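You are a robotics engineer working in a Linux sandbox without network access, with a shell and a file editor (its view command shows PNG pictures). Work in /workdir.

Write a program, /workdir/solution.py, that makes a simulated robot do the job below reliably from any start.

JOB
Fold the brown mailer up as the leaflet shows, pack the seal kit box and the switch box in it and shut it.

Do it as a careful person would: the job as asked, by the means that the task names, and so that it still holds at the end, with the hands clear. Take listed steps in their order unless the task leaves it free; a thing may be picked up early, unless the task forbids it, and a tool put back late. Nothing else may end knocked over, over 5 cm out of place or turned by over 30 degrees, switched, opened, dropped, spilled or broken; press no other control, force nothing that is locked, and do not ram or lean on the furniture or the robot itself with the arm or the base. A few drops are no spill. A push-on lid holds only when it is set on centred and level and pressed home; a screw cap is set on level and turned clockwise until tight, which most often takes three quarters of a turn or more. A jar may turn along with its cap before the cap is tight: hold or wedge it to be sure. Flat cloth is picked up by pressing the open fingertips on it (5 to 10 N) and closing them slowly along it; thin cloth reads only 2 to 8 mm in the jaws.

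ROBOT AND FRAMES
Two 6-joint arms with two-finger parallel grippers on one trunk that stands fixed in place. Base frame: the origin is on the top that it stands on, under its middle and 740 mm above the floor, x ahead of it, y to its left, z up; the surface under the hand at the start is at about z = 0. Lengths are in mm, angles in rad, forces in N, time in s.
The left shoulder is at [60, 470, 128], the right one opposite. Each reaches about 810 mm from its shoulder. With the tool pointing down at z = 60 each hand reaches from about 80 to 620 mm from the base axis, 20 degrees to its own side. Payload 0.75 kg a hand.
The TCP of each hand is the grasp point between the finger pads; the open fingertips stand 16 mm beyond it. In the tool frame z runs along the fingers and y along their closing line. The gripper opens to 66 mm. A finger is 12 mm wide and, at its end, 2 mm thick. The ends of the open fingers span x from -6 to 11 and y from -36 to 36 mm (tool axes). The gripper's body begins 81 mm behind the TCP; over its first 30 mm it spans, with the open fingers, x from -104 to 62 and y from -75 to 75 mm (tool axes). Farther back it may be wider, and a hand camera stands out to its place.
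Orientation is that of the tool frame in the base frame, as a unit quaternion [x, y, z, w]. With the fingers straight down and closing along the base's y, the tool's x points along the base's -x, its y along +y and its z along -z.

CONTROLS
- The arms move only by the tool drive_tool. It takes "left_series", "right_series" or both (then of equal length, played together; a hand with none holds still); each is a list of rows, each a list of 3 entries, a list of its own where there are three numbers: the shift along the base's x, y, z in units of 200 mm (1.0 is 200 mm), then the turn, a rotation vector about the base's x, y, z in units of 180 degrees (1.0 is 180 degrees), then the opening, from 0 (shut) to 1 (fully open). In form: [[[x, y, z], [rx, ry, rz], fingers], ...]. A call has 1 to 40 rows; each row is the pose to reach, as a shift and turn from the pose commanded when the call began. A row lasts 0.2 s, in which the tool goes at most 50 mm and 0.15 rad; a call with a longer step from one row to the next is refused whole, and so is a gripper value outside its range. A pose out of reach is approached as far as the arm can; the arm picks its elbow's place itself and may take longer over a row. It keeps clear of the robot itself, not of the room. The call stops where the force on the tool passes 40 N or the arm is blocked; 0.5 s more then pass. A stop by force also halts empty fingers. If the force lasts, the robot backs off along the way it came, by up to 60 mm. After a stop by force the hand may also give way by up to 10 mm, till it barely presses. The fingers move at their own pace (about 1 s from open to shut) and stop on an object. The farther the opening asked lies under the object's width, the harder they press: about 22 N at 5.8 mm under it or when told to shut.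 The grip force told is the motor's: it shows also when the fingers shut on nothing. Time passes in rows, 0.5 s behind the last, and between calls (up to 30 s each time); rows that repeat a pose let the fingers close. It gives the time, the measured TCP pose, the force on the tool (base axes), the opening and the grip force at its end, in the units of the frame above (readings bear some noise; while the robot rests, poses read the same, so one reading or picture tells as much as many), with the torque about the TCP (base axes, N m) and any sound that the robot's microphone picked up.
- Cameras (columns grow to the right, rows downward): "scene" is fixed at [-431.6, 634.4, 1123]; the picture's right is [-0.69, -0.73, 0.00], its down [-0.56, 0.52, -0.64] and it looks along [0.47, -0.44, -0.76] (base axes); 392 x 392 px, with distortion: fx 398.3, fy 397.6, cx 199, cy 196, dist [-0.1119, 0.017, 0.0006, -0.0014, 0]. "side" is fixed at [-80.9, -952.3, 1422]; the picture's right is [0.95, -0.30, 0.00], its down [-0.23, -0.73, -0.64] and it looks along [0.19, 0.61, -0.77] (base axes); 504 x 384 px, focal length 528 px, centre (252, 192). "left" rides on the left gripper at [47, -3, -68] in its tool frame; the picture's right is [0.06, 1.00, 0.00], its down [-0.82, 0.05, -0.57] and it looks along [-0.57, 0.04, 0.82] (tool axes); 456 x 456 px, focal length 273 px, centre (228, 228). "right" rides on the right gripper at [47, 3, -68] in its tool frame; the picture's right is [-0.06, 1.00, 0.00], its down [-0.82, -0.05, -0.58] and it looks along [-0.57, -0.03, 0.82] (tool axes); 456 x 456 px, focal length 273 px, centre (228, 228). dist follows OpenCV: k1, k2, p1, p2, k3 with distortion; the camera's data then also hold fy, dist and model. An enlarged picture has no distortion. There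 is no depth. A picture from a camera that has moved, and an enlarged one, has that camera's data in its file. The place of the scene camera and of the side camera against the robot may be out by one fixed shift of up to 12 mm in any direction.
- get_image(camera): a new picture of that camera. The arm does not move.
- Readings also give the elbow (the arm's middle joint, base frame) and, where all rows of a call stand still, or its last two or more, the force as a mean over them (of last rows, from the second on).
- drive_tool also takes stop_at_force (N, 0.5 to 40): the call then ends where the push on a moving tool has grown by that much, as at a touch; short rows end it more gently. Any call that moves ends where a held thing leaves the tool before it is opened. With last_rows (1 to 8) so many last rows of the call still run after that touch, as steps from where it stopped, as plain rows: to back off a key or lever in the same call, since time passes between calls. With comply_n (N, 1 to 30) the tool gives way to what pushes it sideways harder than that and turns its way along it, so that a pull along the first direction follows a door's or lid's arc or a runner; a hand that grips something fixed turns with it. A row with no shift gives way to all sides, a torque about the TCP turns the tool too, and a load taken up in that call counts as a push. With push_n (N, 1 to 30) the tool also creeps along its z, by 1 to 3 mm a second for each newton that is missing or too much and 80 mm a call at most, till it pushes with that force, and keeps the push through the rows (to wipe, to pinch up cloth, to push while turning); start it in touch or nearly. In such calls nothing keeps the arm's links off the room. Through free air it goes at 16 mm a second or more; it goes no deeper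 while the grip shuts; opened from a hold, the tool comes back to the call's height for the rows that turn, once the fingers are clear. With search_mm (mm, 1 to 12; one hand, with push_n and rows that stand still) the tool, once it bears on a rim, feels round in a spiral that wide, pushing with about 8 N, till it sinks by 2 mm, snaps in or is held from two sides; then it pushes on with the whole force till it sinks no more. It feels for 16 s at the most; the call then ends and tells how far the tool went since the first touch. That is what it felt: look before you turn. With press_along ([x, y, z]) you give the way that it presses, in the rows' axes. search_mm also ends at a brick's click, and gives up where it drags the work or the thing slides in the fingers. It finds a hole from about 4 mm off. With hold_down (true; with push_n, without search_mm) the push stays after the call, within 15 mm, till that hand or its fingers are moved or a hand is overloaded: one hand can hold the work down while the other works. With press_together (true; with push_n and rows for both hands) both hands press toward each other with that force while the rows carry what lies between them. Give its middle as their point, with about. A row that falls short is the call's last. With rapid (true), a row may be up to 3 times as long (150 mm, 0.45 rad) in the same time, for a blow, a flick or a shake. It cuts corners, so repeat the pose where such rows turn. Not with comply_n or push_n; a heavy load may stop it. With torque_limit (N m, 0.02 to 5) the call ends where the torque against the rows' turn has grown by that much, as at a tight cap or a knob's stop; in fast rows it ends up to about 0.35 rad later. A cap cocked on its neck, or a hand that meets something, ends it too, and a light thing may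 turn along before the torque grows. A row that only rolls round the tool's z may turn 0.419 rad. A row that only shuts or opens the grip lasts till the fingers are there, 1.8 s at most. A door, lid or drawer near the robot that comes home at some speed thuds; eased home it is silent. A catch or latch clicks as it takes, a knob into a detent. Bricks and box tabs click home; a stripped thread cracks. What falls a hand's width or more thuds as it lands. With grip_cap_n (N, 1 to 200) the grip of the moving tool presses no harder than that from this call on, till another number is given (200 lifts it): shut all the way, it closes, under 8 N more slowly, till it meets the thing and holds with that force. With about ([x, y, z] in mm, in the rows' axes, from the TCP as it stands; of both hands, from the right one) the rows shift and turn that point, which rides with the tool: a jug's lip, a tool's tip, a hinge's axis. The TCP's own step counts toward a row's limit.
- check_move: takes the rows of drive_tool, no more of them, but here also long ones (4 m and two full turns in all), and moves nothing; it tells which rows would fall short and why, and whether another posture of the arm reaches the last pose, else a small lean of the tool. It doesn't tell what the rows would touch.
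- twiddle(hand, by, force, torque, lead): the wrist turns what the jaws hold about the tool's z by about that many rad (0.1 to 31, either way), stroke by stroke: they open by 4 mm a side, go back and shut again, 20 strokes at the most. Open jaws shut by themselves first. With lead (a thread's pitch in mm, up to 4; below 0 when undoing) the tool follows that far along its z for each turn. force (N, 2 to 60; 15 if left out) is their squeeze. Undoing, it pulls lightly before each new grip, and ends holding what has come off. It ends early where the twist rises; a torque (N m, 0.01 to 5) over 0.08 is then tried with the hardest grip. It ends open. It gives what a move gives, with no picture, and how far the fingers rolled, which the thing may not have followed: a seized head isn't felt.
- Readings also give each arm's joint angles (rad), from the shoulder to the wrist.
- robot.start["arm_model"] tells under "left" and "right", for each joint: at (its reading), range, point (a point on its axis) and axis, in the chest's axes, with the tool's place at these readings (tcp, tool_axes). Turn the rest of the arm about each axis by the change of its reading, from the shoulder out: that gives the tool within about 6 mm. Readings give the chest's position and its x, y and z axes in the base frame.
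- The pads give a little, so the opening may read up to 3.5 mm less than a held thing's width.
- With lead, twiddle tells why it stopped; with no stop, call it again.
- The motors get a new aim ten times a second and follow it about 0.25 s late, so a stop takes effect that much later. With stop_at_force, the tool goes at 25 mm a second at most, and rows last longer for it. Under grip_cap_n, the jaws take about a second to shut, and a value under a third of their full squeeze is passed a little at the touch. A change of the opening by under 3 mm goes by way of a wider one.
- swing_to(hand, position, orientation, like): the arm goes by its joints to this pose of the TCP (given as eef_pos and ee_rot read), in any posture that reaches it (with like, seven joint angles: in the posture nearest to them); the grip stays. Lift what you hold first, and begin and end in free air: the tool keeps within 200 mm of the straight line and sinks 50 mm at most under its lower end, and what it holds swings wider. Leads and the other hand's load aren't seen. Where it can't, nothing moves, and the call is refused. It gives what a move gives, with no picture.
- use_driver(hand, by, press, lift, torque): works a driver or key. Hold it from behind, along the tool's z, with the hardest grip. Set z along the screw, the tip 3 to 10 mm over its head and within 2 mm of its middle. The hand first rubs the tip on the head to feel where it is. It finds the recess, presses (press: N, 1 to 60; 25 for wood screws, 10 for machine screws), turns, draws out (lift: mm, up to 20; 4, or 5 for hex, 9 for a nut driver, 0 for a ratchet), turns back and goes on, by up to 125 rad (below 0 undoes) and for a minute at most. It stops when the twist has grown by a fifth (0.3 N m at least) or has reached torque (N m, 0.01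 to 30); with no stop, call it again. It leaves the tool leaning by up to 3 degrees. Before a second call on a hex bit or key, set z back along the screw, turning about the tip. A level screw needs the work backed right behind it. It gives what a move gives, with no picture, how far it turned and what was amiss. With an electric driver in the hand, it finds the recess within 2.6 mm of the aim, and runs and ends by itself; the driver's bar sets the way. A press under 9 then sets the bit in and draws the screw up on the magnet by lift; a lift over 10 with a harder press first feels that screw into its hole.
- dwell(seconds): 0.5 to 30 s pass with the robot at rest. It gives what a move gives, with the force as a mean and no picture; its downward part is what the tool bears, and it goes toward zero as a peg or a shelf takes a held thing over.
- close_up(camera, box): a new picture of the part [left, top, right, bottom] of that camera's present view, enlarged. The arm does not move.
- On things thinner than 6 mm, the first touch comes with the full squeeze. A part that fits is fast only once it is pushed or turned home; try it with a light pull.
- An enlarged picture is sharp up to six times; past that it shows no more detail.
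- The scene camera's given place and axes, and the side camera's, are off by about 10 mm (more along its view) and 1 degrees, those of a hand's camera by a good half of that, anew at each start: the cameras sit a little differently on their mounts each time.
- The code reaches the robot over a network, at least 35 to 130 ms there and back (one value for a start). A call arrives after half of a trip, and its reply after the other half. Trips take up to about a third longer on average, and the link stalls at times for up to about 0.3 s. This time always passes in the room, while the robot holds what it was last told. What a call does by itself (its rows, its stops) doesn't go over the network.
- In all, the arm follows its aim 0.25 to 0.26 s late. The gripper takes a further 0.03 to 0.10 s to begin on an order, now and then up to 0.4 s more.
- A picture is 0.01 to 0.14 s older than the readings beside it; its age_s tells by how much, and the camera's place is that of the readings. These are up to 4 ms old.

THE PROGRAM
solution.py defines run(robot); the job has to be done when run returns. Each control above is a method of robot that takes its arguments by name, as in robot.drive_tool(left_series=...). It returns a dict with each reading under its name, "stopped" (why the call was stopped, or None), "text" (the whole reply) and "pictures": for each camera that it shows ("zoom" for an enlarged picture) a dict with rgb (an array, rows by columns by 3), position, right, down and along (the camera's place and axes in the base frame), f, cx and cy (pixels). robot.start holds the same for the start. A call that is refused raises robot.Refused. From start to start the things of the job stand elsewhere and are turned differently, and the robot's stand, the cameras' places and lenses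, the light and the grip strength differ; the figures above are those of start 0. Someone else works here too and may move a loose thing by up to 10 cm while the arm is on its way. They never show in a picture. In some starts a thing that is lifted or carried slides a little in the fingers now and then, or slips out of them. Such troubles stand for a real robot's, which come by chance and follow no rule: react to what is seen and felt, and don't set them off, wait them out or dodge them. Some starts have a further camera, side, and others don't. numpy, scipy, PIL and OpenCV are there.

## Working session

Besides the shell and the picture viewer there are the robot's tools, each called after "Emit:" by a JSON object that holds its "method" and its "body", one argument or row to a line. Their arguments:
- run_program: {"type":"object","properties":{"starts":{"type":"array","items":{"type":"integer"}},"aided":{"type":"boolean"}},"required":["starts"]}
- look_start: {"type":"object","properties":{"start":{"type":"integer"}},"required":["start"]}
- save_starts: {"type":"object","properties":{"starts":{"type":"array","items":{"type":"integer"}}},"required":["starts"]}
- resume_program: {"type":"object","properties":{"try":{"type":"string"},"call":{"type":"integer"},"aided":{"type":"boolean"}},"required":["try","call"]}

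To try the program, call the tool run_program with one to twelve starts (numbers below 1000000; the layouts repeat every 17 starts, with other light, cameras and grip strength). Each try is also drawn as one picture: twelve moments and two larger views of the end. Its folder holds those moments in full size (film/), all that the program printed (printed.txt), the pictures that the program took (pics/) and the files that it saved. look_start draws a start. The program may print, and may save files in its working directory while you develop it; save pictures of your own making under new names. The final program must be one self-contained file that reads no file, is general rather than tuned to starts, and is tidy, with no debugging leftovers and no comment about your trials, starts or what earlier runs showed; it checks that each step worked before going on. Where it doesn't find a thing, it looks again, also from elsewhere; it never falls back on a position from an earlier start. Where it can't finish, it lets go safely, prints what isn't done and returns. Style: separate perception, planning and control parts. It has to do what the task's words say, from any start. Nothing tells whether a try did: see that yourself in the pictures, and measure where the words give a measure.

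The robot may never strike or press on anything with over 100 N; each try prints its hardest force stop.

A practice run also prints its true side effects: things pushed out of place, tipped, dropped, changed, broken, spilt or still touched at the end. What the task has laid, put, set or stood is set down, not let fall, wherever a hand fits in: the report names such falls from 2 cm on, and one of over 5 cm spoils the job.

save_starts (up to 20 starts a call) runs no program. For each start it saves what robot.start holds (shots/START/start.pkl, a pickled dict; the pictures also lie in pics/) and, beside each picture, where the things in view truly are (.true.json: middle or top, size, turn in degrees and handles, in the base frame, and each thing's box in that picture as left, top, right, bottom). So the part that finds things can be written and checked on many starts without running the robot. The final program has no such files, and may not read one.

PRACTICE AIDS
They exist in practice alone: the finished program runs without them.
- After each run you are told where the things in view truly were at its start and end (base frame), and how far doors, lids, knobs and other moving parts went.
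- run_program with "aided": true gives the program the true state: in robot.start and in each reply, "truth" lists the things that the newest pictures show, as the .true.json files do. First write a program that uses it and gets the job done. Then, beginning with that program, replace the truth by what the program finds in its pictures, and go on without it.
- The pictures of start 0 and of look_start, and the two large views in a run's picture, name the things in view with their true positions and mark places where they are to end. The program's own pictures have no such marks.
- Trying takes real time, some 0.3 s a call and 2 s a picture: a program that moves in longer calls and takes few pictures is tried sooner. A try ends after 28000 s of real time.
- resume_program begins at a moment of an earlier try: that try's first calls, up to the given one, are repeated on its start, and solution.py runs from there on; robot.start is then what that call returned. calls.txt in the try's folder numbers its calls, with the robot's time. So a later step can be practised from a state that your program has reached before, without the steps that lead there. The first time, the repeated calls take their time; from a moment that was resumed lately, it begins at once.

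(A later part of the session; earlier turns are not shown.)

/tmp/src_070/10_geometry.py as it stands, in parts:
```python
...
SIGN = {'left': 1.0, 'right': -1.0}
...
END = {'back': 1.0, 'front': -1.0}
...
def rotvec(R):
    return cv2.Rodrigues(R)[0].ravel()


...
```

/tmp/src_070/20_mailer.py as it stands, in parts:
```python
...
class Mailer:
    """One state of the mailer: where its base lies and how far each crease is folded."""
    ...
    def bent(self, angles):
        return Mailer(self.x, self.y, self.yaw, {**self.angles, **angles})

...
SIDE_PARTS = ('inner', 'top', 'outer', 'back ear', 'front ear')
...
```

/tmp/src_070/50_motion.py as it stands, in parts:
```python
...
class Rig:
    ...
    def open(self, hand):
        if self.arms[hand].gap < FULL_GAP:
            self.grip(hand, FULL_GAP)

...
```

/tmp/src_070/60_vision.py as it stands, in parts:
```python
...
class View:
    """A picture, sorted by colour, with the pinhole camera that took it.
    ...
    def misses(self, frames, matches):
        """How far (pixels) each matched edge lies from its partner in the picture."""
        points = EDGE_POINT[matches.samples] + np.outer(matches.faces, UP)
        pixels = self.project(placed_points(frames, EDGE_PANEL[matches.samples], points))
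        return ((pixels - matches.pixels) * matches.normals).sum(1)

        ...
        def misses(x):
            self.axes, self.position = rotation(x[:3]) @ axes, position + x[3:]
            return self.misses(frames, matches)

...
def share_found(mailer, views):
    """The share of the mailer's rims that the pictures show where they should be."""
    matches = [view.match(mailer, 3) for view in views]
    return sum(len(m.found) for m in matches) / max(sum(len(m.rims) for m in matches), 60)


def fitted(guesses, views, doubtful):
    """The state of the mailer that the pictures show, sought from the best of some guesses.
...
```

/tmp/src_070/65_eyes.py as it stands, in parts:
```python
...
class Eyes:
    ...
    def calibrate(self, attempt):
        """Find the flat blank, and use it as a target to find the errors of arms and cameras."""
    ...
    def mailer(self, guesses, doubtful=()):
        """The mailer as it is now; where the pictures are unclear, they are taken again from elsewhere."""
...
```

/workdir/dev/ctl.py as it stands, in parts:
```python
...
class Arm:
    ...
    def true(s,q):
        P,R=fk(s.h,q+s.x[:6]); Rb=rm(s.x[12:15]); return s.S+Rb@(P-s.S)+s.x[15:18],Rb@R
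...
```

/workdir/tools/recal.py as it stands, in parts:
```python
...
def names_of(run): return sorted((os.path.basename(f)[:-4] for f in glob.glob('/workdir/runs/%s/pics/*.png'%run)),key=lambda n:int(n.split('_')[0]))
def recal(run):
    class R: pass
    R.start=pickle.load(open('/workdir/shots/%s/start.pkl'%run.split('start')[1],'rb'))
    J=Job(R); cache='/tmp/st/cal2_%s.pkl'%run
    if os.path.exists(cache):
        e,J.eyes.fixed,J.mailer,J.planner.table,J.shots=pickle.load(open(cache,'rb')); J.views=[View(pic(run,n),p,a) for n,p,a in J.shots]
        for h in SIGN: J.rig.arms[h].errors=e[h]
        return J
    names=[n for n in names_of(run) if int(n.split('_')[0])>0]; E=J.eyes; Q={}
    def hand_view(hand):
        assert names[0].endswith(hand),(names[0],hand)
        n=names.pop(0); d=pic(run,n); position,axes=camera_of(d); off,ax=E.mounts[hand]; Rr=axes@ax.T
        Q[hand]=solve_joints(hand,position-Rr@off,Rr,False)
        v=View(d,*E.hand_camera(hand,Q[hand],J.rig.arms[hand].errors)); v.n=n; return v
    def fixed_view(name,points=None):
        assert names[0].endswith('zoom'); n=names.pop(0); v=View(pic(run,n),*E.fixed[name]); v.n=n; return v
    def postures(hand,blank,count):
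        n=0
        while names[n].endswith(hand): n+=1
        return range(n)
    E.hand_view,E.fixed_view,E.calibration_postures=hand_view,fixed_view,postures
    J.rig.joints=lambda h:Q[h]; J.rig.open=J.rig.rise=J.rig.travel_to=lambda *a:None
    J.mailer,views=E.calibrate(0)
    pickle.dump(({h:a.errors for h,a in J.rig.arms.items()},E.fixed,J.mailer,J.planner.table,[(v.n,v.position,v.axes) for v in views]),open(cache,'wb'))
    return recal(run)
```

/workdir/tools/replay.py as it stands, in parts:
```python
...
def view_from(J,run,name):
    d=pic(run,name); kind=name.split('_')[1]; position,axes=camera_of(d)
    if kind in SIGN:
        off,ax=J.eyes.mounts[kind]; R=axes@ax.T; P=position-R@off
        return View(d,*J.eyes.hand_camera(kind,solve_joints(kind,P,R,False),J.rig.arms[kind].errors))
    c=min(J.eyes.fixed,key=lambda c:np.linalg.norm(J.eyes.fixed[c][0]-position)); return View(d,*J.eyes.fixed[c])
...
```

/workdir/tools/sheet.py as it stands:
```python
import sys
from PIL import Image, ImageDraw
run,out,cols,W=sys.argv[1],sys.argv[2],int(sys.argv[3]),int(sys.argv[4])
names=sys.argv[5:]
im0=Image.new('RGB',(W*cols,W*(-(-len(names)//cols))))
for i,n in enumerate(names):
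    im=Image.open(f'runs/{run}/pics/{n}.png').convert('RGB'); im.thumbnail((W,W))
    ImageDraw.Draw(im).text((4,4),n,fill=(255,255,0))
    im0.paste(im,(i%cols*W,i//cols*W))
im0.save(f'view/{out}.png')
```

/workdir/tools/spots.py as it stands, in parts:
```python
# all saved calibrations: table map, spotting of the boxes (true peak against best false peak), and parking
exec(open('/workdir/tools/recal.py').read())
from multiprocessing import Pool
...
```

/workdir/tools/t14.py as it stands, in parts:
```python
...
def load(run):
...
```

```bash
cd /workdir; export OMP_NUM_THREADS=1; cat > /tmp/rc2.py <<'EOF'
s=open('/workdir/tools/recal.py').read().replace("J.mailer,views=E.calibrate(0)","""try: J.mailer,views=E.calibrate(0)
    except Mishap as e: print('MISHAP',e); J.mailer,views=E.calibrate(1)""")
exec(s)
np.set_printoptions(precision=1,suppress=True,linewidth=200)
_al=View.align
def al(v,m,slack):
    p,a=v.position.copy(),v.axes.copy(); r=_al(v,m,slack)
    print('  ',v.n,'ok ' if r is not None else 'BAD',v.position-p,np.degrees(rotvec(a.T@v.axes)),(round(m.x),round(m.y),round(m.yaw,1))) if V else 0; return r
View.align=al
_se=settle
def settle(misses,w,x,mean,spread,scale,rounds=2):
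    r=_se(misses,w,x,mean,spread,scale,rounds)
    if len(x)==39 and scale==3: print('resid',np.abs(misses(r[0])).reshape(-1,6).mean(1),np.median(np.abs(misses(r[0]))))
    return r
V=len(sys.argv)>2
J=recal(sys.argv[1]); print(J.mailer.x,J.mailer.y,J.mailer.yaw)
for h,a in J.rig.arms.items(): e=a.errors; print(h,np.degrees(e[:9]),e[9:12],np.degrees(e[12:15]),e[15:])
EOF
python /tmp/rc2.py 072_start131486 v > /tmp/o1.txt 2>&1 & python /tmp/rc2.py 072_start467517 > /tmp/o2.txt 2>&1; wait; cat /tmp/o1.txt /tmp/o2.txt; python - <<'EOF'
import json
for s in (131486,467517):
    for t in json.load(open(f'/workdir/shots/{s}/pics/000_side.true.json')) if 1 else []:
        if isinstance(t,dict) and t.get('name','') in('brown mailer',): print(t)
EOF
python tools/sheet.py 072_start131486 a 7 220 077_right 080_right 087_right 090_right 094_right 097_right 101_right 105_right 108_right 112_right 115_right 119_right 122_right 126_right 203_right 206_right 209_right 212_right 216_right 219_right 225_right 228_right 231_right 234_right 238_right 241_right 244_right 247_right
```

```text
   025_left ok  [23.5 -6.6  4.5] [0.6 0.5 1. ] (152, 56, 6.0)
   028_left ok  [26.9 -4.3  5.1] [-0.3  0.2  0.9] (152, 56, 6.0)
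   032_left ok  [20.3 -7.2 10.1] [0.9 1.6 1. ] (152, 56, 6.0)
   035_left ok  [26.1 -8.1  8.3] [ 1.1 -0.3  0.6] (152, 56, 6.0)
   039_left ok  [27.7 -5.4  4.4] [ 0.6 -0.8  1. ] (152, 56, 6.0)
   042_left ok  [27.5 -7.8  1.6] [ 1.  -1.7  0. ] (152, 56, 6.0)
   046_left ok  [ 25.1 -11.9  -0.3] [-0.1 -1.7  0.1] (152, 56, 6.0)
   049_left ok  [22.4 -8.3  7.6] [ 0.8 -0.3  0.1] (152, 56, 6.0)
   053_left ok  [ 22.6 -13.7   1.3] [-1.3  0.4  1.9] (152, 56, 6.0)
   056_left ok  [ 25.2 -18.1  -1.6] [-2.2 -0.2  0.4] (152, 56, 6.0)
   060_left ok  [ 26.2 -13.9   1.1] [-1.1 -0.6  0.8] (152, 56, 6.0)
   063_left ok  [ 23.3 -10.6   3. ] [-0.2 -0.2  1.5] (152, 56, 6.0)
   067_left ok  [ 23.7 -11.8   5.3] [-0.4 -0.9  0.6] (152, 56, 6.0)
   070_left ok  [ 20.9 -14.6   1.3] [-1.  -0.3  0.6] (152, 56, 6.0)
   077_right ok  [12.6  0.3 -8.8] [-1.4  3.1 -1. ] (152, 56, 6.0)
   080_right BAD [ 18.2  -1.5 -10.5] [-0.   3.9 -0.9] (152, 56, 6.0)
   087_right BAD [-0.   0.4 -5.9] [-3.4  5.9 -2.5] (152, 56, 6.0)
   090_right ok  [ 18.2  -4.2 -12. ] [-0.6  1.7 -1.7] (152, 56, 6.0)
   094_right ok  [ 11.7  -5.2 -11. ] [-1.   1.2 -2.7] (152, 56, 6.0)
   097_right ok  [ 14.1 -10.1 -13.3] [-0.2  1.5 -3.3] (152, 56, 6.0)
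   101_right BAD [11.3 -4.9 -6.6] [ 1.3  0.7 -1.6] (152, 56, 6.0)
   105_right BAD [11.5 -6.  -9. ] [ 1.   5.4 -0.3] (152, 56, 6.0)
   108_right BAD [ 1.5 -0.  -2.4] [ 3.5 15.5 -9.1] (152, 56, 6.0)
   112_right ok  [ 14.1 -10.1  -7.4] [ 2.5  4.4 -0.8] (152, 56, 6.0)
   115_right BAD [ 11.3 -12.1  -4.9] [ 2.2  5.  -1.4] (152, 56, 6.0)
   119_right ok  [18.4 -5.1 -8.1] [ 1.7  3.7 -0.6] (152, 56, 6.0)
   122_right ok  [15.7 -3.2 -7.8] [ 0.8  3.2 -0.2] (152, 56, 6.0)
   126_right BAD [ 16.6 -13.7 -10.2] [ 2.4  2.  -2.6] (152, 56, 6.0)
MISHAP the right camera did not see the blank well
   149_left ok  [21.  -8.5  1.1] [ 1.5 -0.6  1.5] (152, 56, 6.0)
   152_left ok  [27.7 -7.4  5.7] [ 0.3 -0.2  1.1] (152, 56, 6.0)
   155_left ok  [ 26.7 -10.5  -0. ] [ 0.8 -1.6 -0.2] (152, 56, 6.0)
   159_left ok  [27.1 -9.6  2. ] [-0.1 -1.7  0.7] (152, 56, 6.0)
   162_left ok  [ 25.  -12.2   5.8] [ 0.5 -0.9  0.1] (152, 56, 6.0)
   165_left ok  [24.5 -8.   8.8] [ 1.1 -0.4  0.3] (152, 56, 6.0)
   169_left ok  [20.3 -7.1 10.1] [0.9 1.6 1. ] (152, 56, 6.0)
   175_left ok  [22.4  1.6  1.9] [-1.3 -0.6  1.4] (152, 56, 6.0)
   178_left ok  [ 22.5 -17.   -0.5] [-1.9  0.5  1. ] (152, 56, 6.0)
   181_left ok  [ 23.9 -15.1   1.8] [-1.   0.1  0.8] (152, 56, 6.0)
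   185_left ok  [ 17.6 -10.3   4.8] [-0.5 -0.9  0.3] (152, 56, 6.0)
   190_left ok  [ 22.1 -11.6   6. ] [ 0.  -1.2  0.3] (152, 56, 6.0)
   194_left ok  [ 23.2 -10.6   3.1] [-0.2 -0.2  1.5] (152, 56, 6.0)
   197_left ok  [ 25.9 -13.6   0.6] [-1.4  0.2  1.2] (152, 56, 6.0)
   203_right BAD [11.4 -4.6 -8. ] [ 0.9  5.4 -0.3] (152, 56, 6.0)
   206_right ok  [14.7 -6.  -8.4] [ 0.3  5.4 -0.3] (152, 56, 6.0)
   209_right ok  [16.1 -0.2 -8.1] [-1.   3.3 -0.5] (152, 56, 6.0)
   212_right BAD [ 2.1 10.2 -3.8] [-4.2  2.3 -2.9] (152, 56, 6.0)
   216_right ok  [10.9  0.5 -9.4] [-0.   2.5 -1.1] (152, 56, 6.0)
   219_right ok  [ 21.6  -3.3 -14.6] [-1.5  4.6 -1.4] (152, 56, 6.0)
   225_right ok  [ 20.9  -6.5 -14.5] [-1.   1.7 -2.2] (152, 56, 6.0)
   228_right BAD [ 7.7 15.5  5.6] [ -5.2   8.6 -10. ] (152, 56, 6.0)
   231_right ok  [10.9 -5.5 -6.9] [ 0.5  0.4 -2.5] (152, 56, 6.0)
   234_right BAD [ 6.8 -5.8 -6.2] [ 2.   1.8 -1.6] (152, 56, 6.0)
   238_right ok  [20.1 -2.6 -9.2] [ 1.6  3.4 -1.2] (152, 56, 6.0)
   241_right BAD [14.3 -1.8 -2.5] [ 1.1  2.9 -0.5] (152, 56, 6.0)
   244_right ok  [  9.1 -12.5  -5. ] [ 3.1  3.  -2. ] (152, 56, 6.0)
   247_right BAD [ 17.6 -12.7 -10.2] [ 2.3  1.9 -2.6] (152, 56, 6.0)
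resid [0.9 0.5 0.8 1.3 0.7 0.6 0.7 1.3 0.5 1.4 0.8 0.6 0.6 0.7 1.  0.9 0.9 0.5 1.  0.8 0.4 0.4] 0.5821295982859702
   251_zoom ok  [-1.9 11.7  1.6] [-0.5 -0.8  0.2] (134, 65, 7.2)
   252_zoom ok  [  4.4  -3.8 -10. ] [ 0.2 -0.3 -0.2] (134, 65, 7.2)
134.27634904688418 65.26000067152219 7.151449655767103
left [ 0.2 -0.3 -0.2 -1.5  0.4  0.5  0.1  0.  -0. ] [ 3.7 -1.7 -2.7] [ 0.   0.5 -0. ] [-0.3 -0.8 -0.6]
right [-0.4 -0.1  0.4  1.9 -1.  -4.6 -0.9  0.3 -0.2] [-5.6  0.3 10.5] [-0.1  0.1 -0. ] [0.5 0.6 1.3]
resid [0.3 0.5 0.5 0.4 0.5 0.5 0.2 0.8 0.6 0.4 0.8 0.5 0.7 0.3 0.3 0.4 0.4 0.6 1.  0.7 0.7 0.5 0.2 0.9 0.5 0.6 1.1 0.7] 0.43563425985912146
146.38046653157377 188.51552563556749 -27.52049665344299
left [-0.3 -0.  -0.3  1.3 -0.8 -1.3  0.2  0.6  0. ] [-4.8  4.5 -3.4] [-0.   0.3  0. ] [-0.3  1.5  0.8]
right [-0.6 -0.4  0.4  1.8 -1.3 -1.1  0.   0.3 -0.1] [-1.3  4.7  1.8] [ 0.1  0.3 -0. ] [ 0.3 -1.3  0.2]
```

View /workdir/view/a.png

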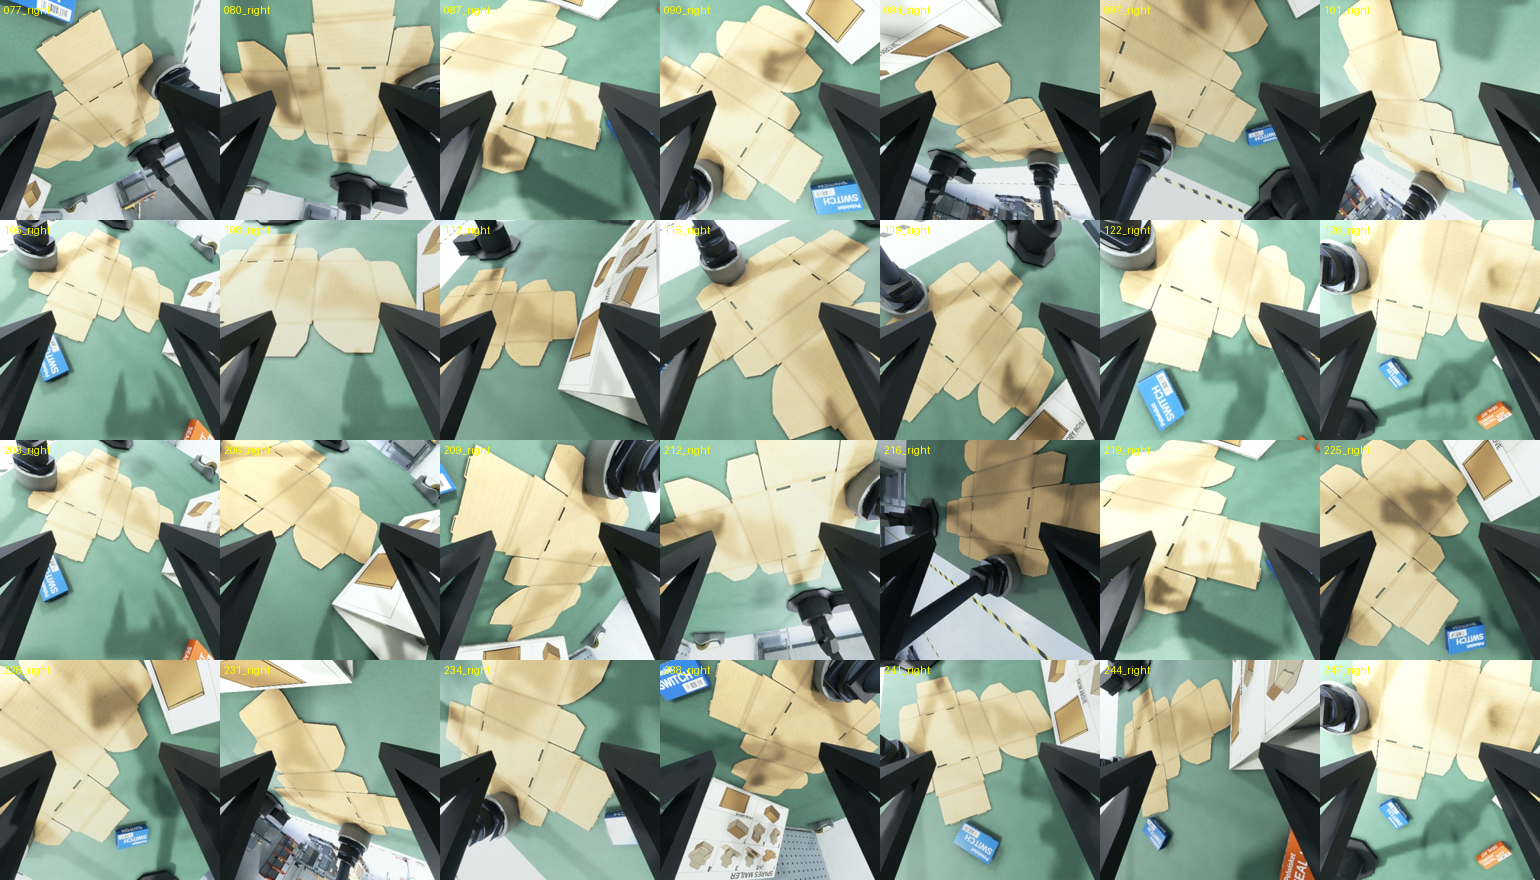

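```bash
cd /workdir; export OMP_NUM_THREADS=1; sed -n 1,196p src/60_vision.py | grep -v '^$'; cat > /tmp/lk.py <<'EOF'
exec(open('/workdir/tools/recal.py').read())
run='072_start131486'; J=recal(run)
ang={'back':90,'front':89,'left wing':91,'right wing':91,**{f'{s} {p}':90 for s in SIGN for p in SIDE_PARTS},**{f'{s} {e} ear':90 for s in SIGN for e in END}}
m=Mailer(282,0,0).bent({**ang,'lid':25,'tuck':60})
N=names_of(run)
for i,n in enumerate(N):
    if n.endswith('left') and int(n.split('_')[0])>880:
        V=[view_from(J,run,k) for k in N[i:i+4]]
        m=fitted([m.bent({'lid':60,'tuck':45}),m],V,['lid','tuck']); print(n,'%.1f %.1f %.1f'%(m.x,m.y,m.yaw),{k:round(float(m[k]),1) for k in ('back','front','lid','tuck')},'%.2f'%share_found(m,V))
EOF
python /tmp/lk.py
```

```text
# =============================================================== perception
SLOTS = [rectangle(19.5 * e, 45.5 * e, 89 * s, 94.5 * s) for e in (1, -1) for s in (1, -1)]
BOX_SIZES = {'seal kit box': (100.0, 50.0, 20.0), 'switch box': (85.0, 45.0, 21.0)}
STANCES = {'flat': (0, 1, 2), 'on its side': (0, 2, 1), 'on its end': (1, 2, 0)}
Box = namedtuple('Box', 'name x y yaw floor stance', defaults=['flat'])
Matches = namedtuple('Matches', 'samples faces pixels normals weights score rims found')
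def outline_samples(spacing):
    """Points along all panels' outlines: the panel's number, the place, and the way out of the panel."""
    rows = []
    for number, panel in enumerate(PANELS.values()):
        for outline, sense in [(panel.outline, 1)] + [(slot, -1) for slot in SLOTS if panel.parent is None]:
            corners = np.array(outline, np.float32)
            sense *= np.sign(cv2.contourArea(corners, oriented=True))
            for a, b in zip(corners, np.roll(corners, -1, 0)):
                count, out = int(np.linalg.norm(b - a) / spacing), sense * unit((b[1] - a[1], a[0] - b[0], 0))
                rows += [(number, *(a + (b - a) * (k + 0.5) / count), CARD / 2, *out) for k in range(count)]
    rows = np.array(rows)
    return rows[:, 0].astype(int), rows[:, 1:4], rows[:, 4:]
def panel_masks():
    masks = np.array([distances == 0 for distances in PANEL_DISTANCES.values()])
    for (u0, v0), _, (u1, v1), _ in np.round(SLOTS).astype(int) + 400:
        masks[0, min(u0, u1):max(u0, u1), min(v0, v1):max(v0, v1)] = False
    return masks
EDGE_PANEL, EDGE_POINT, EDGE_OUT = outline_samples(4.5)
PANEL_MASKS = panel_masks()
FACE_SAMPLES = np.argwhere(PANEL_MASKS[:, ::14, 1::14]) * (1, 14, 14) - (0, 400, 399)
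def panel_frames(mailer):
    R, t = zip(*map(mailer.frame, PANELS))
    return np.array(R), np.array(t)
def placed_points(frames, panels, points):
    return np.einsum('nij,nj->ni', frames[0][panels], points) + frames[1][panels]
def face_points(mailer):
    """Points spread over all panels."""
    flat = np.column_stack([FACE_SAMPLES[:, 1:], np.full(len(FACE_SAMPLES), CARD / 2)])
    return placed_points(panel_frames(mailer), FACE_SAMPLES[:, 0], flat)
def first_hits(frames, origin, through):
    """The first panel on each ray through a point, and how far along it is hit (1 is at the point)."""
    R, t = frames
    start = np.einsum('pj,pjk->pk', origin - t, R)[:, None]
    heading = (through - origin) @ R
    along = (CARD / 2 - start[..., 2]) / (heading[..., 2] + 1e-9)
    u, v = (np.clip(start[..., k] + along * heading[..., k] + 400.5, 0, 799).astype(int) for k in (0, 1))
    along[~PANEL_MASKS[np.arange(len(R))[:, None], u, v] | (along < 0)] = np.inf
    return along.argmin(0), along.min(0)
def size_of(box):
    """The length, width and height of a box as it lies or stands."""
    return [BOX_SIZES[box.name][k] for k in STANCES[box.stance]]
def box_corners(box):
    length, width, height = size_of(box)
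    corners = cuboid((-length / 2, length / 2), (-width / 2, width / 2), (0, height))
    return corners @ yawed(box.yaw).T + (box.x, box.y, box.floor)
def gap_between(box, other):
    """How far apart two boxes are, seen from above; below zero they overlap."""
    gaps = []
    for a, b in ((box, other), (other, box)):
        corners = ((box_corners(b) - (a.x, a.y, 0)) @ yawed(a.yaw))[:, :2]
        gaps.extend(np.maximum(corners.min(0), -corners.max(0)) - np.array(size_of(a)[:2]) / 2)
    return max(gaps)
def is_inside(box, mailer):
    """Whether a box lies between the mailer's standing walls, in whatever way."""
    u, v, _ = mailer.local((box.x, box.y, 0))
    return mailer['front'] > 64 and abs(u) < WALL_U and abs(v) < EAR_V
def floor_under(box, other, mailer):
    """The height of what a box rests on: the other box, the mailer's floor or the table."""
    if other and other.floor <= CARD and gap_between(box, other) < -14:
        return other.floor + size_of(other)[2]
    return CARD if is_inside(box, mailer) else 0.0
def sampled(picture, pixels, smooth=True):
    where = (pixels if pixels.ndim == 3 else pixels[:, None]).astype(np.float32) - 0.5
    values = cv2.remap(picture, where, None, cv2.INTER_LINEAR if smooth else cv2.INTER_NEAREST)
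    return values.reshape(pixels.shape[:-1])
UNSEEN, TABLE, BROWN, ORANGE, BLUE, PALE, GLARE = range(7)
BOX_COLOURS = {'seal kit box': ORANGE, 'switch box': BLUE}
FAINTEST = {ORANGE: 0.06, BLUE: 0.17}
class View:
    """A picture, sorted by colour, with the pinhole camera that took it.
    The robot counts as UNSEEN. GLARE is overexposed, and may be card as well as something white.
    """
    def __init__(self, picture, position, axes):
        self.position, self.axes = position, axes
        self.f, self.centre = picture['f'], np.array([picture['cx'], picture['cy']])
        r, g, b = cv2.split(cv2.GaussianBlur(picture['rgb'].astype(np.float32), (0, 0), 0.8))
        self.warmth, self.light = r - b, np.log(r + g + b + 15)
        red, yellow = (r - g) / (r + g + b + 15), (g - b) / (r + g + b + 15)
        self.tints = {ORANGE: red, BLUE: -red - yellow}
        self.kinds = np.full(r.shape, PALE, np.uint8)
        self.kinds[(yellow - red > 0.08) & (yellow > 0.012) & (red < -0.025) & (2 * g - r - b > 20)] = TABLE
        self.kinds[(r > 244) & (g > 240)] = GLARE
        self.kinds[(red > -0.003) & (r - b > 14) & ((yellow > 0.04) & (red + yellow > 0.06) | (r > 244) & (g - b > 16))] = BROWN
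        ruddy = (yellow < 0.72 * red) | (red > np.where(r > 240, 0.08, 0.135))
        self.kinds[(red > FAINTEST[ORANGE]) & (yellow > 0.25 * red) & ruddy] = ORANGE
        self.kinds[(-red - yellow > FAINTEST[BLUE]) & (b - r > 20) & ((b > 70) | (yellow < -0.1))] = BLUE
        dark = ((self.kinds == PALE) & (r + g + b < 390)).astype(np.uint8)
        dark = cv2.dilate(cv2.morphologyEx(dark, cv2.MORPH_OPEN, np.ones((7, 7))), np.ones((5, 5)))
        self.kinds[dark > 0] = UNSEEN
    def project(self, points):
        local = (points - self.position) @ self.axes
        return np.clip(self.centre + self.f * local[..., :2] / np.maximum(local[..., 2:], 1e-3), -9e3, 9e3)
    def kinds_at(self, points):
        """What the picture shows at each of the points."""
        return sampled(self.kinds, self.project(points), smooth=False)
    def match(self, mailer, reach):
        """Pair the visible edges of a mailer with the nearest edges in the picture, up to `reach` pixels off.
        A rim is an edge with no card behind it; the others show as a change of shade.
        """
        frames = panel_frames(mailer)
        axes, points = frames[0][EDGE_PANEL], placed_points(frames, EDGE_PANEL, EDGE_POINT)
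        out, up, sight = np.einsum('nij,nj->ni', axes, EDGE_OUT), axes[:, :, 2], points - self.position
        distance = np.linalg.norm(sight, axis=1)
        across = np.cross(sight, np.cross(up, out))
        across *= (np.sign((across * out).sum(1)) / np.linalg.norm(across, axis=1))[:, None]
        beside = points + across * (CARD / 2 + 2.5 * distance / self.f)[:, None]
        behind, depth = first_hits(frames, self.position, beside)
        gap, rim = (depth - 1) * distance, np.isinf(depth)
        level = (np.abs((frames[0][behind, :, 2] * up).sum(1)) > 0.85) & (np.abs(gap) < 25)
        seen = ((first_hits(frames, self.position, points)[1] - 1) * distance > -4) & ~level & (gap > -15)
        faces = -np.sign((sight * up).sum(1)) * np.where((sight * out).sum(1) < 0, CARD / 6, CARD / 2)
        pixels = self.project(points + up * faces[:, None])
        seen &= sampled(self.kinds, pixels, smooth=False) != UNSEEN
        samples = np.flatnonzero(seen)
        if not len(samples):
            return Matches(samples, samples, np.zeros((0, 2)), np.zeros((0, 2)), samples, 0.0, samples, samples)
        pixels, rim = pixels[seen], rim[seen]
        along = (self.project(points + np.cross(up, out)) - self.project(points))[seen]
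        normals = along[:, ::-1] * (1, -1) / (np.linalg.norm(along, axis=1) + 1e-9)[:, None]
        normals *= np.sign(((self.project(beside) - self.project(points))[seen] * normals).sum(1))[:, None]
        offsets, strength = self.steps(pixels, normals, rim, reach)
        found = strength > 0.25
        astray = np.isin(sampled(self.kinds, pixels - normals * (reach + 1), smooth=False), (TABLE, PALE))
        gain = strength * np.exp(-(offsets / reach) ** 2)
        score = (np.where(rim, gain - 0.4, 0.6 * gain - 0.15) - 0.6 * (astray & ~found)).sum()
        return Matches(samples[found], faces[seen][found], (pixels + normals * offsets[:, None])[found], normals[found],
                       (strength * np.where(rim, 1.0, 0.3))[found], score, samples[rim], samples[rim & found])
    def steps(self, pixels, normals, rim, reach):
        """The offset and strength (0 to 1) of the likeliest edge on a short line across each pixel."""
        offsets = np.arange(-reach - 3, reach + 4)
        lines = pixels[:, None] + normals[:, None] * offsets[:, None]
        kinds = sampled(self.kinds, lines + normals[:, None] / 2, smooth=False)
        warmth, light = sampled(self.warmth, lines), sampled(self.light, lines)
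        fall = np.where(rim[:, None], (warmth[:, 1:-3] - warmth[:, 3:-1]) / 26,
                        np.abs(light[:, 1:-3] - light[:, 3:-1]) / 0.22)
        before, here, after = fall[:, :-2], fall[:, 1:-1], fall[:, 2:]
        inside, outside = kinds[:, :-6], kinds[:, 5:-1]
        fits = (((inside == BROWN) | (inside == GLARE)) & (outside != UNSEEN)
                & (((outside != BROWN) == rim[:, None]) | (outside == GLARE)))
        peaks = np.where(fits & (here >= before) & (here >= after), here, 0.0)
        offsets = offsets[3:-3] + 0.5 * (before - after) / np.minimum(before - 2 * here + after, -1e-6)
        best = (np.minimum(peaks, 1.5) * np.exp(-np.minimum(offsets / reach, 9) ** 2)).argmax(1)
        rows = np.arange(len(best))
        return np.clip(offsets[rows, best], -reach, reach), np.minimum(peaks[rows, best], 1.0)
    def misses(self, frames, matches):
        """How far (pixels) each matched edge lies from its partner in the picture."""
        points = EDGE_POINT[matches.samples] + np.outer(matches.faces, UP)
        pixels = self.project(placed_points(frames, EDGE_PANEL[matches.samples], points))
        return ((pixels - matches.pixels) * matches.normals).sum(1)
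887_left 274.9 4.7 3.5 {'back': 88.4, 'front': 87.3, 'lid': 6.9, 'tuck': 59.8} 0.86
918_left 289.0 5.8 -1.5 {'back': 89.7, 'front': 88.2, 'lid': 57.0, 'tuck': 36.6} 0.97
945_left 289.4 8.6 -1.8 {'back': 87.6, 'front': 88.0, 'lid': 45.9, 'tuck': 49.4} 0.98
978_left 293.8 7.7 0.9 {'back': 84.3, 'front': 88.3, 'lid': 60.1, 'tuck': 40.1} 0.98
1005_left 294.9 13.7 1.4 {'back': 83.3, 'front': 87.9, 'lid': 48.4, 'tuck': 46.7} 0.93
1038_left 304.5 15.4 7.2 {'back': 84.8, 'front': 88.7, 'lid': 59.8, 'tuck': 39.3} 0.89
1064_left 302.7 20.4 7.0 {'back': 82.8, 'front': 88.4, 'lid': 48.7, 'tuck': 46.6} 0.86
1095_left 311.7 21.7 1.0 {'back': 84.5, 'front': 88.7, 'lid': 60.5, 'tuck': 39.4} 0.94
1123_left 310.3 26.5 1.9 {'back': 82.9, 'front': 88.4, 'lid': 48.7, 'tuck': 45.9} 0.89
1153_left 321.4 24.2 -4.3 {'back': 84.4, 'front': 87.4, 'lid': 60.4, 'tuck': 38.1} 0.92
1194_left 321.5 26.5 -4.4 {'back': 82.6, 'front': 88.4, 'lid': 49.3, 'tuck': 46.0} 0.88
1226_left 329.8 26.1 0.6 {'back': 84.6, 'front': 88.7, 'lid': 60.6, 'tuck': 40.1} 0.90
```

View /workdir/runs/072_start131486/film/09_1629s.png

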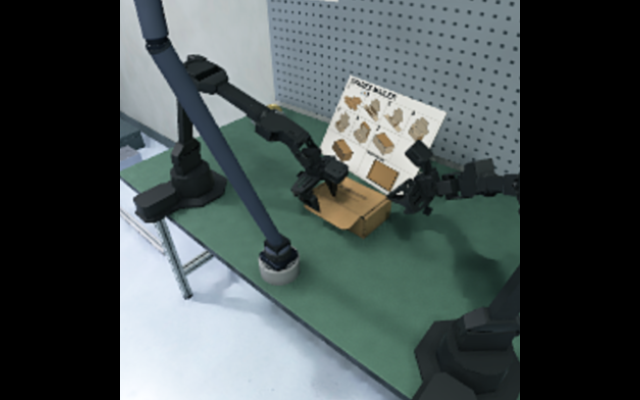

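```bash
cd /workdir; cat dev2/harness.py | cut -c1-240; cat dev2/x3.py; grep -A6 "#### shutting" runs/066_start205/log.txt | cut -c1-330; grep -n "get_image\|close_up" runs/072_start131486/calls.txt | awk -F'[: ]' '$2>795 && $2<900{printf "%s:%s ",$2,substr($5,1,1)}'; grep -n "def press" -A12 src/50_motion.py; grep -n "def follow" -A48 src/50_motion.py
```

```text
# ---- practice harness
import pickle,os,time,sys
np.set_printoptions(precision=1,suppress=True,linewidth=200)
TRUTH_NAME={'back':'back wall','front':'front wall','lid':'lid','tuck':'tuck flap'}
for _n in SIGN: TRUTH_NAME.update({_n+' wing':_n+' lid wing',_n+' back ear':_n+' back ear',_n+' front ear':_n+' front ear',_n+' outer':_n+' outer wall',_n+' top':_n+' wall top',_n+' inner':_n+' inner wall'})
SHORT={n:''.join(w[0] for w in n.split()) if ' ' in n else n[:2] for n in CREASES}
def log(*a):
    with open('log.txt','a') as f: f.write(' '.join(map(str,a))+'\n')
def things(r):
    t=r.get('truth') or []
    if isinstance(t,dict): t=t['things']
    return {x['name'].replace('brown mailer ',''):x for x in t}
def brief(m,ref=None): return 'M(%.0f,%.0f,%.0f) '%(m.x,m.y,m.yaw)+' '.join('%s=%.0f'%(SHORT[n],m[n]) for n in CREASES if (abs(m[n])>2 if ref is None else abs(m[n]-ref[n])>1.5))
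class Proxy:
    """counts calls, keeps the newest truth"""
    def __init__(s,robot): s.robot=robot; s.n=0; s.start=robot.start; s.Refused=robot.Refused; s.T={}; s.note(robot.start); s.dry=bool(robot.start.get('dry')); s.shown=None
    def note(s,r):
        T=things(r); s.T.update(T); s.fresh=set(T)
    def __getattr__(s,k):
        f=getattr(s.robot,k)
        def call(**kw):
            s.n+=1
            r=f(**kw); s.note(r); return r
        return call
    def truth(s):
        T=s.T; t=T['brown mailer']; A={n:T[k]['now'] for n,k in TRUTH_NAME.items() if k in T}; yaw=t['yaw']+90
        m=Mailer(*t['centre'][:2],yaw,A); a=[];b=[]
        for n,(u,v) in CENTRE.items():
            k=TRUTH_NAME.get(n,'brown mailer')
            if k in s.fresh and t['tilt']<1.5: a.append(Mailer(0,0,0,A).point(n,u,v)[:2]); b.append(T[k]['centre'][:2])
        if len(a)>5:
            a=np.array(a); b=np.array(b,float); a0=a-a.mean(0); b0=b-b.mean(0); th=np.arctan2((a0[:,0]*b0[:,1]-a0[:,1]*b0[:,0]).sum(),(a0*b0).sum())
            c=b.mean(0)-rot_z(th)[:2,:2]@a.mean(0)
            if abs(wrapped(np.degrees(th)-yaw))<1: m=m.placed(*c,np.degrees(th))
        return m
CENTRE={'base':(0,0),'back':(95.5,0),'lid':(189.6,0),'tuck':(279.7,0),'front':(-95,0)}
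for _n,_s in SIGN.items(): CENTRE.update({_n+' outer':(0,132.4*_s),_n+' top':(0,169.9*_s),_n+' inner':(0,206.5*_s),_n+' wing':(189.6,112.5*_s),_n+' back ear':(94.2,122.6*_s),_n+' front ear':(-94.2,122.6*_s)})
def spy():
    call=Rig.call
    def logged(s,control,hands=(),loose=False,**kw):
        why=''
        try: call(s,control,hands,loose,**kw)
        except Refusal as e: s.robot.n-=1; why=' MISHAP %s %s %s'%(e,np.round(s.joints(hands[0]),2).tolist() if hands else '',np.round(kw.get('like',0),2).tolist()); raise
        except Mishap as e: why=' MISHAP %s'%e; raise
        finally:
            r=s.reading; R=s.robot; txt=''
            for h in hands:
                a=s.arms[h]; P,Q=a.pose(s.joints(h)); P0,Q0=a.pose(a.q)
                txt+=' %s e%.0f/%.0f F%s g%.1f/%.0f'%(h[0],np.linalg.norm(P-P0),np.degrees(np.linalg.norm(rotvec(Q.T@Q0))),str(np.round(r[h+'_wrist_force']).astype(int)).replace('  ',' '),r[h+'_finger_gap'],r[h+'_grip_force'])
            if 'brown mailer' in R.T and not R.dry:
                m=R.truth(); t=R.T['brown mailer']; txt+=' '+brief(m,R.shown)+(' tilt%d z%d'%(t['tilt'],t['centre'][2]) if t['tilt']>1.5 or t['centre'][2]>3 else ''); R.shown=m
            ex=[l for l in r['text'].split('\n') if l and not l.startswith(('left_','right_','chest','time','stops so')) and 'joints allow' not in l]
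            log('%d %.0fs %s%s%s%s'%(R.n,r['time'],control[:2],txt,why,' NOTE %s'%str(ex)[:200] if ex else ''))
    Rig.call=logged
    choose=Planner.choose
    def chosen(s,options,path_of,touched=(),beside_other=False):
        t=time.process_time(); p=choose(s,options,path_of,touched,beside_other)
        if sys._getframe(2).f_code.co_name=='starting_place': return p
        W=s.margins(p.hand,path_of(*p.option),p.flipped,touched,s.other_arm(p.hand) if beside_other else None)
        log('  plan',str([o if not isinstance(o,list) else [np.round(b[1:4]).tolist() for b in o] for o in p.option]).replace('np.float64','')[:130],'flip' if p.flipped else '','%.0f'%p.margin,{k:int(v) for k,v in sorted(W.items(),key=lambd
    Planner.choose=chosen
def which():
    return int(os.environ['DRY']) if 'DRY' in os.environ else int(os.getcwd().split('start')[-1])
def diff(m,t,tol=3.5): return 'd(%.1f,%.1f,%.1f) '%(m.x-t.x,m.y-t.y,wrapped(m.yaw-t.yaw))+' '.join('%s=%.0f/%.0f'%(SHORT[n],m[n],t[n]) for n in CREASES if abs(m[n]-t[n])>tol)
print=log
_vinit=View.__init__
def _keep(s,picture,position,axes):
    _vinit(s,picture,position,axes); s.picture=picture
View.__init__=_keep
def pack_views(views): return [dict(png=cv2.imencode('.png',v.picture['rgb'])[1],f=v.f,c=v.centre,position=v.position,axes=v.axes) for v in views]
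def state(m): return (m.x,m.y,m.yaw,m.angles)
def snap(s,m,half=170,at=(0,0,50)):
    if not s.rig.robot.dry:
        for c in s.fixed: s.fixed_view(c,m.at(*at)+cuboid((-half*.6,half*.6),(-half*.6,half*.6),(-40,40)))
Eyes.snap=snap
def spy_eyes(R):
    global fitted
    fit=fitted
    def fitted(guesses,views,doubtful):
        t=time.process_time(); m=fit(guesses,views,doubtful); T=R.truth() if R.T else m
        log('  look',brief(m),'|',diff(m,T),'share %.2f %.1fs'%(share_found(m,views),time.process_time()-t))
        pickle.dump(dict(views=pack_views(views),guesses=[state(g) for g in guesses],doubtful=list(doubtful),truth=state(T),fit=state(m)),open('look_%03d.pkl'%R.n,'wb')); return m
    cal=Eyes.calibrate
    def calibrate(s,attempt):
        t=time.process_time(); m,views=cal(s,attempt); T=R.truth() if R.T else m
        log('  calibrated',brief(m),'|',diff(m,T),list(s.fixed),'%.0fs'%(time.process_time()-t),[np.degrees(a.errors[:6]).round(1) for a in s.rig.arms.values()])
        pickle.dump(dict(views=pack_views(views),blank=state(m),truth=state(T),T=R.T,errors={h:a.errors for h,a in s.rig.arms.items()}),open('calib.pkl','wb')); return m,views
    Eyes.calibrate=calibrate
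    global fit_box
    fb=fit_box
    def fit_box(guess,view,mailer,stances=()):
        b=fb(guess,view,mailer,stances); t=R.T.get(guess.name)
        log("  box",guess.name,b and b.stance,t and "tilt %s"%t.get("tilt"),b and '(%.0f,%.0f,%.0f)'%b[1:4],t and b and 'd(%.1f,%.1f,%.1f)'%(b.x-t['centre'][0],b.y-t['centre'][1],wrapped(b.yaw-t['yaw'],180)) or t and t['centre'])
        pickle.dump(dict(views=pack_views([view]),guess=tuple(guess),truth=t),open('box_%03d.pkl'%R.n,'wb')); return b
    global is_elsewhere
    ie=is_elsewhere
    def is_elsewhere(m,views):
        r=ie(m,views)
        if r: log('  ELSEWHERE',brief(m)); pickle.dump(dict(views=pack_views(views),guess=state(m)),open('else_%03d.pkl'%R.n,'wb'))
        return r
class Enough(Exception): pass
def spy_steps(R,until=None):
    att=Job.attempt
    def attempt(s,step):
        if until and until in step.name: raise Enough
        log('#### %s at call %d'%(step.name,R.n)); keep(s,R); att(s,step)
    Job.attempt=attempt
def dry_eyes(R):
    Eyes.has_moved=lambda s,m:False; Eyes.hand_view=lambda s,h:None; Eyes.fixed_view=lambda s,n,p=None:None
    global fitted,share_found,fit_box,spot_box
    fitted=lambda g,v,d:g[0]; share_found=lambda m,v:1; fit_box=lambda g,v,m,s=():g
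    def spot_box(name,views,cells,floor,wanted=True):
        t=R.T[name]; return TB[0].boxes.get(name) or Box(name,*t['centre'][:2],t['yaw'],0.)
    TB=[]
    def calibrate(s,attempt):
        m=R.truth(); s.survey(0); t=Table.__new__(Table); t.top=(t.CELLS[...,0]>-45).astype(np.uint8); t.heights=np.zeros(t.top.shape); t.boxes={}; L=R.T.get('mailer leaflet')
        if L:
            d=(t.CELLS-L['centre'])@yawed(L['yaw']); t.heights=np.where((abs(d[...,0])<210)&(abs(d[...,1])<97),np.minimum(265,(d[...,1]+100)*2.6),0)
        t.update(); s.planner.table=t; TB.append(t)
        for h in SIGN:
            for q in s.calibration_postures(h,m,14): s.rig.travel_to(h,q,None)
            s.rig.rise(h,.1)
        return m,[]
    Eyes.calibrate=calibrate
def keep(J,R):
    if R.dry: return
    t=J.planner.table
    pickle.dump(dict(arms={h:dict(vars(a)) for h,a in J.rig.arms.items()},eyes={k:v for k,v in vars(J.eyes).items() if k in('whole','fixed','mounts')},mailer=state(J.mailer),table=(t.top,t.heights,{k:tuple(b) for k,b in t.boxes.items()}),re
def resumed(robot,run,call):
    '''the job as it stood at that call of that try'''
    spy(); d=pickle.load(open('/workdir/runs/%s/state_%03d.pkl'%(run,call),'rb')); R=Proxy(robot); R.n=call; R.T={**d['T'],**R.T}
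    R.start=d['reading']; J=Job.__new__(Job); J.rig=Rig(R); J.planner=J.rig.planner; J.guesses=[]; J.cramped=False; J.mailer=Mailer(*d['mailer'])
    for h,a in J.rig.arms.items():
        vars(a).update(d['arms'][h])
        if isinstance(a.commanded,tuple): a.commanded=solve_joints(h,*a.commanded,a.q[4]<0)
    J.eyes=Eyes.__new__(Eyes); vars(J.eyes).update(d['eyes'],rig=J.rig,planner=J.planner)
    t=J.planner.table=Table.__new__(Table); t.top,t.heights,b=d['table']; t.boxes={k:Box(*v) for k,v in b.items()}; t.update()
    spy_eyes(R); return J,R
def guarded(f):
    try: f(); log('DONE')
    except Enough: log('ENOUGH')
    except (Mishap,Unfinished) as e: log('FAILED',e)
    except Exception:
        import traceback; log('CRASH',traceback.format_exc())
def go_on(robot,run,call,until=None):
    J,R=resumed(robot,run,call); spy_steps(R,until); guarded(J.work); return J,R
def staged(robot,until=None):
    spy(); R=Proxy(robot); J=Job(R)
    if R.dry: robot.job=J; dry_eyes(R)
    spy_eyes(R) if not R.dry else None
    spy_steps(R,until)
    guarded(lambda:(J.get_ready(),J.work()))
def run(robot):
    staged(robot)
#### shutting the lid at call 790
  plan ['left', 1, 20]  11 {'front': 12} 0.6s
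  plan ['right', 32, -1] flip 18 {} 0.1s
791 1523s dr r e3/1 F[-1 -1 -2] g0.1/26 M(275,4,-0) 
792 1526s sw r e1/0 F[-2 -3 -4] g0.1/26 M(275,4,-0) 
793 1528s sw r e1/0 F[3 4 2] g0.1/26 M(275,4,-0) 
794 1530s sw r e1/0 F[ 3 4 -1] g0.1/26 M(275,4,-0) 
798:g 799:c 800:c 803:c 804:c 808:c 809:c 822:g 826:g 827:c 828:c 831:c 832:c 852:g 856:g 857:c 858:c 861:c 862:c 866:c 867:c 879:g 883:g 884:c 885:c 890:c 891:c 150:    def press(self, hand, newtons):
151-        """From the next move on, the fingertips bear down with this force on what they touch."""
152-        self.arms[hand].push = -newtons * UP
153-
154-    def drag(self, hand, ways, newtons):
155-        """Follow waypoints while the robot keeps the fingertips pressed down by feel."""
156-        self.follow(hand, ways, step=5, turn=2, push_n=newtons, press_along=(-UP).tolist())
157-        self.adrift.add(hand)
158-
159-    def feel(self, hand, w, point):
160-        """Touch down at a waypoint; how much higher than planned a point of the tool came to rest."""
161-        self.follow(hand, [shifted(w, 6 * UP), shifted(w, 2 * UP)])
162-        self.press(hand, 10)
95:    def follow(self, hand, ways, step=20.0, turn=7.0, hold=0, **options):
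96-        """Along straight lines through the waypoints, by at most `step` mm and `turn` degrees a row."""
97-        arm = self.arms[hand]
98-        flipped = arm.q[4] + arm.errors[4] < 0
99-        last, q, targets = self.here(hand), arm.q, []
100-        for w in ways:
101-            goal = arm.joints(w.P, w.R, flipped)
102-            if goal is None:
103-                raise Cramped('a pose is out of reach')
104-            spin = np.degrees(np.linalg.norm(rotvec(w.R @ last.R.T)))
105-            n = int(max(np.linalg.norm(w.P - last.P) / step, spin / turn, np.abs(goal - q).max() / 0.2) - 1e-3) + 1
106-            targets += [(arm.joints(*between(last, w, k / n)[:2], flipped), w.gap) for k in range(1, n + 1)]
107-            last, q = w, goal
108-        if any(q is None for q, _ in targets):
109-            raise Cramped('a path leaves the reach of the arm')
110-        rows, q0 = [], arm.commanded
111-        for q, gap in targets + targets[-1:] * hold:
112-            q = arm.order_for(q)
113-            (P0, R0), (P, R) = linkage(hand, q0)[:2], linkage(hand, q)[:2]
114-            n = int(max(np.linalg.norm(P - P0) / 46, np.linalg.norm(rotvec(R @ R0.T)) / 0.14)) + 1
115-            rows += [(q0 + (q - q0) * k / n, gap) for k in range(1, n + 1)]
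116-            q0 = q
117-        self.play(hand, rows, **options)
118-
119-    def play(self, hand, rows, **options):
120-        """Send postures and openings to an arm; after a harmless stop, go on from the row that it ended in."""
121-        arm = self.arms[hand]
122-        while rows:
123-            for stopped in (OTHER[hand], hand) * 3:
124-                if stopped in self.adrift:
125-                    self.order(stopped, self.arms[stopped].commanded, loose=True)
126-            (P0, R0), series = linkage(hand, arm.commanded)[:2], []
127-            for q, arm.gap in rows[:20]:
128-                P, R = linkage(hand, q)[:2]
129-                series.append([((P - P0) / 200).tolist(), (rotvec(R @ R0.T) / np.pi).tolist(), arm.gap / FULL_GAP])
130-            self.call('drive_tool', [hand], **{f'{hand}_series': series}, **options)
131-            row = re.search(r'row (\d+)', self.reading['stopped'] or '')
132-            played = int(row.group(1)) if row else len(series)
133-            arm.commanded, rows = rows[played - 1][0], rows[played - (played > 1 and bool(row)):]
134-
135-    def grip(self, hand, gap, force=200):
136-        self.follow(hand, [self.here(hand)._replace(gap=gap)], hold=3, grip_cap_n=force, loose=True)
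137-
138-    def open(self, hand):
139-        if self.arms[hand].gap < FULL_GAP:
140-            self.grip(hand, FULL_GAP)
141-
142-    def rise(self, hand, bearing):
143-        """Up out of everything's way, and round to a bearing from the shoulder (rad, inward)."""
```

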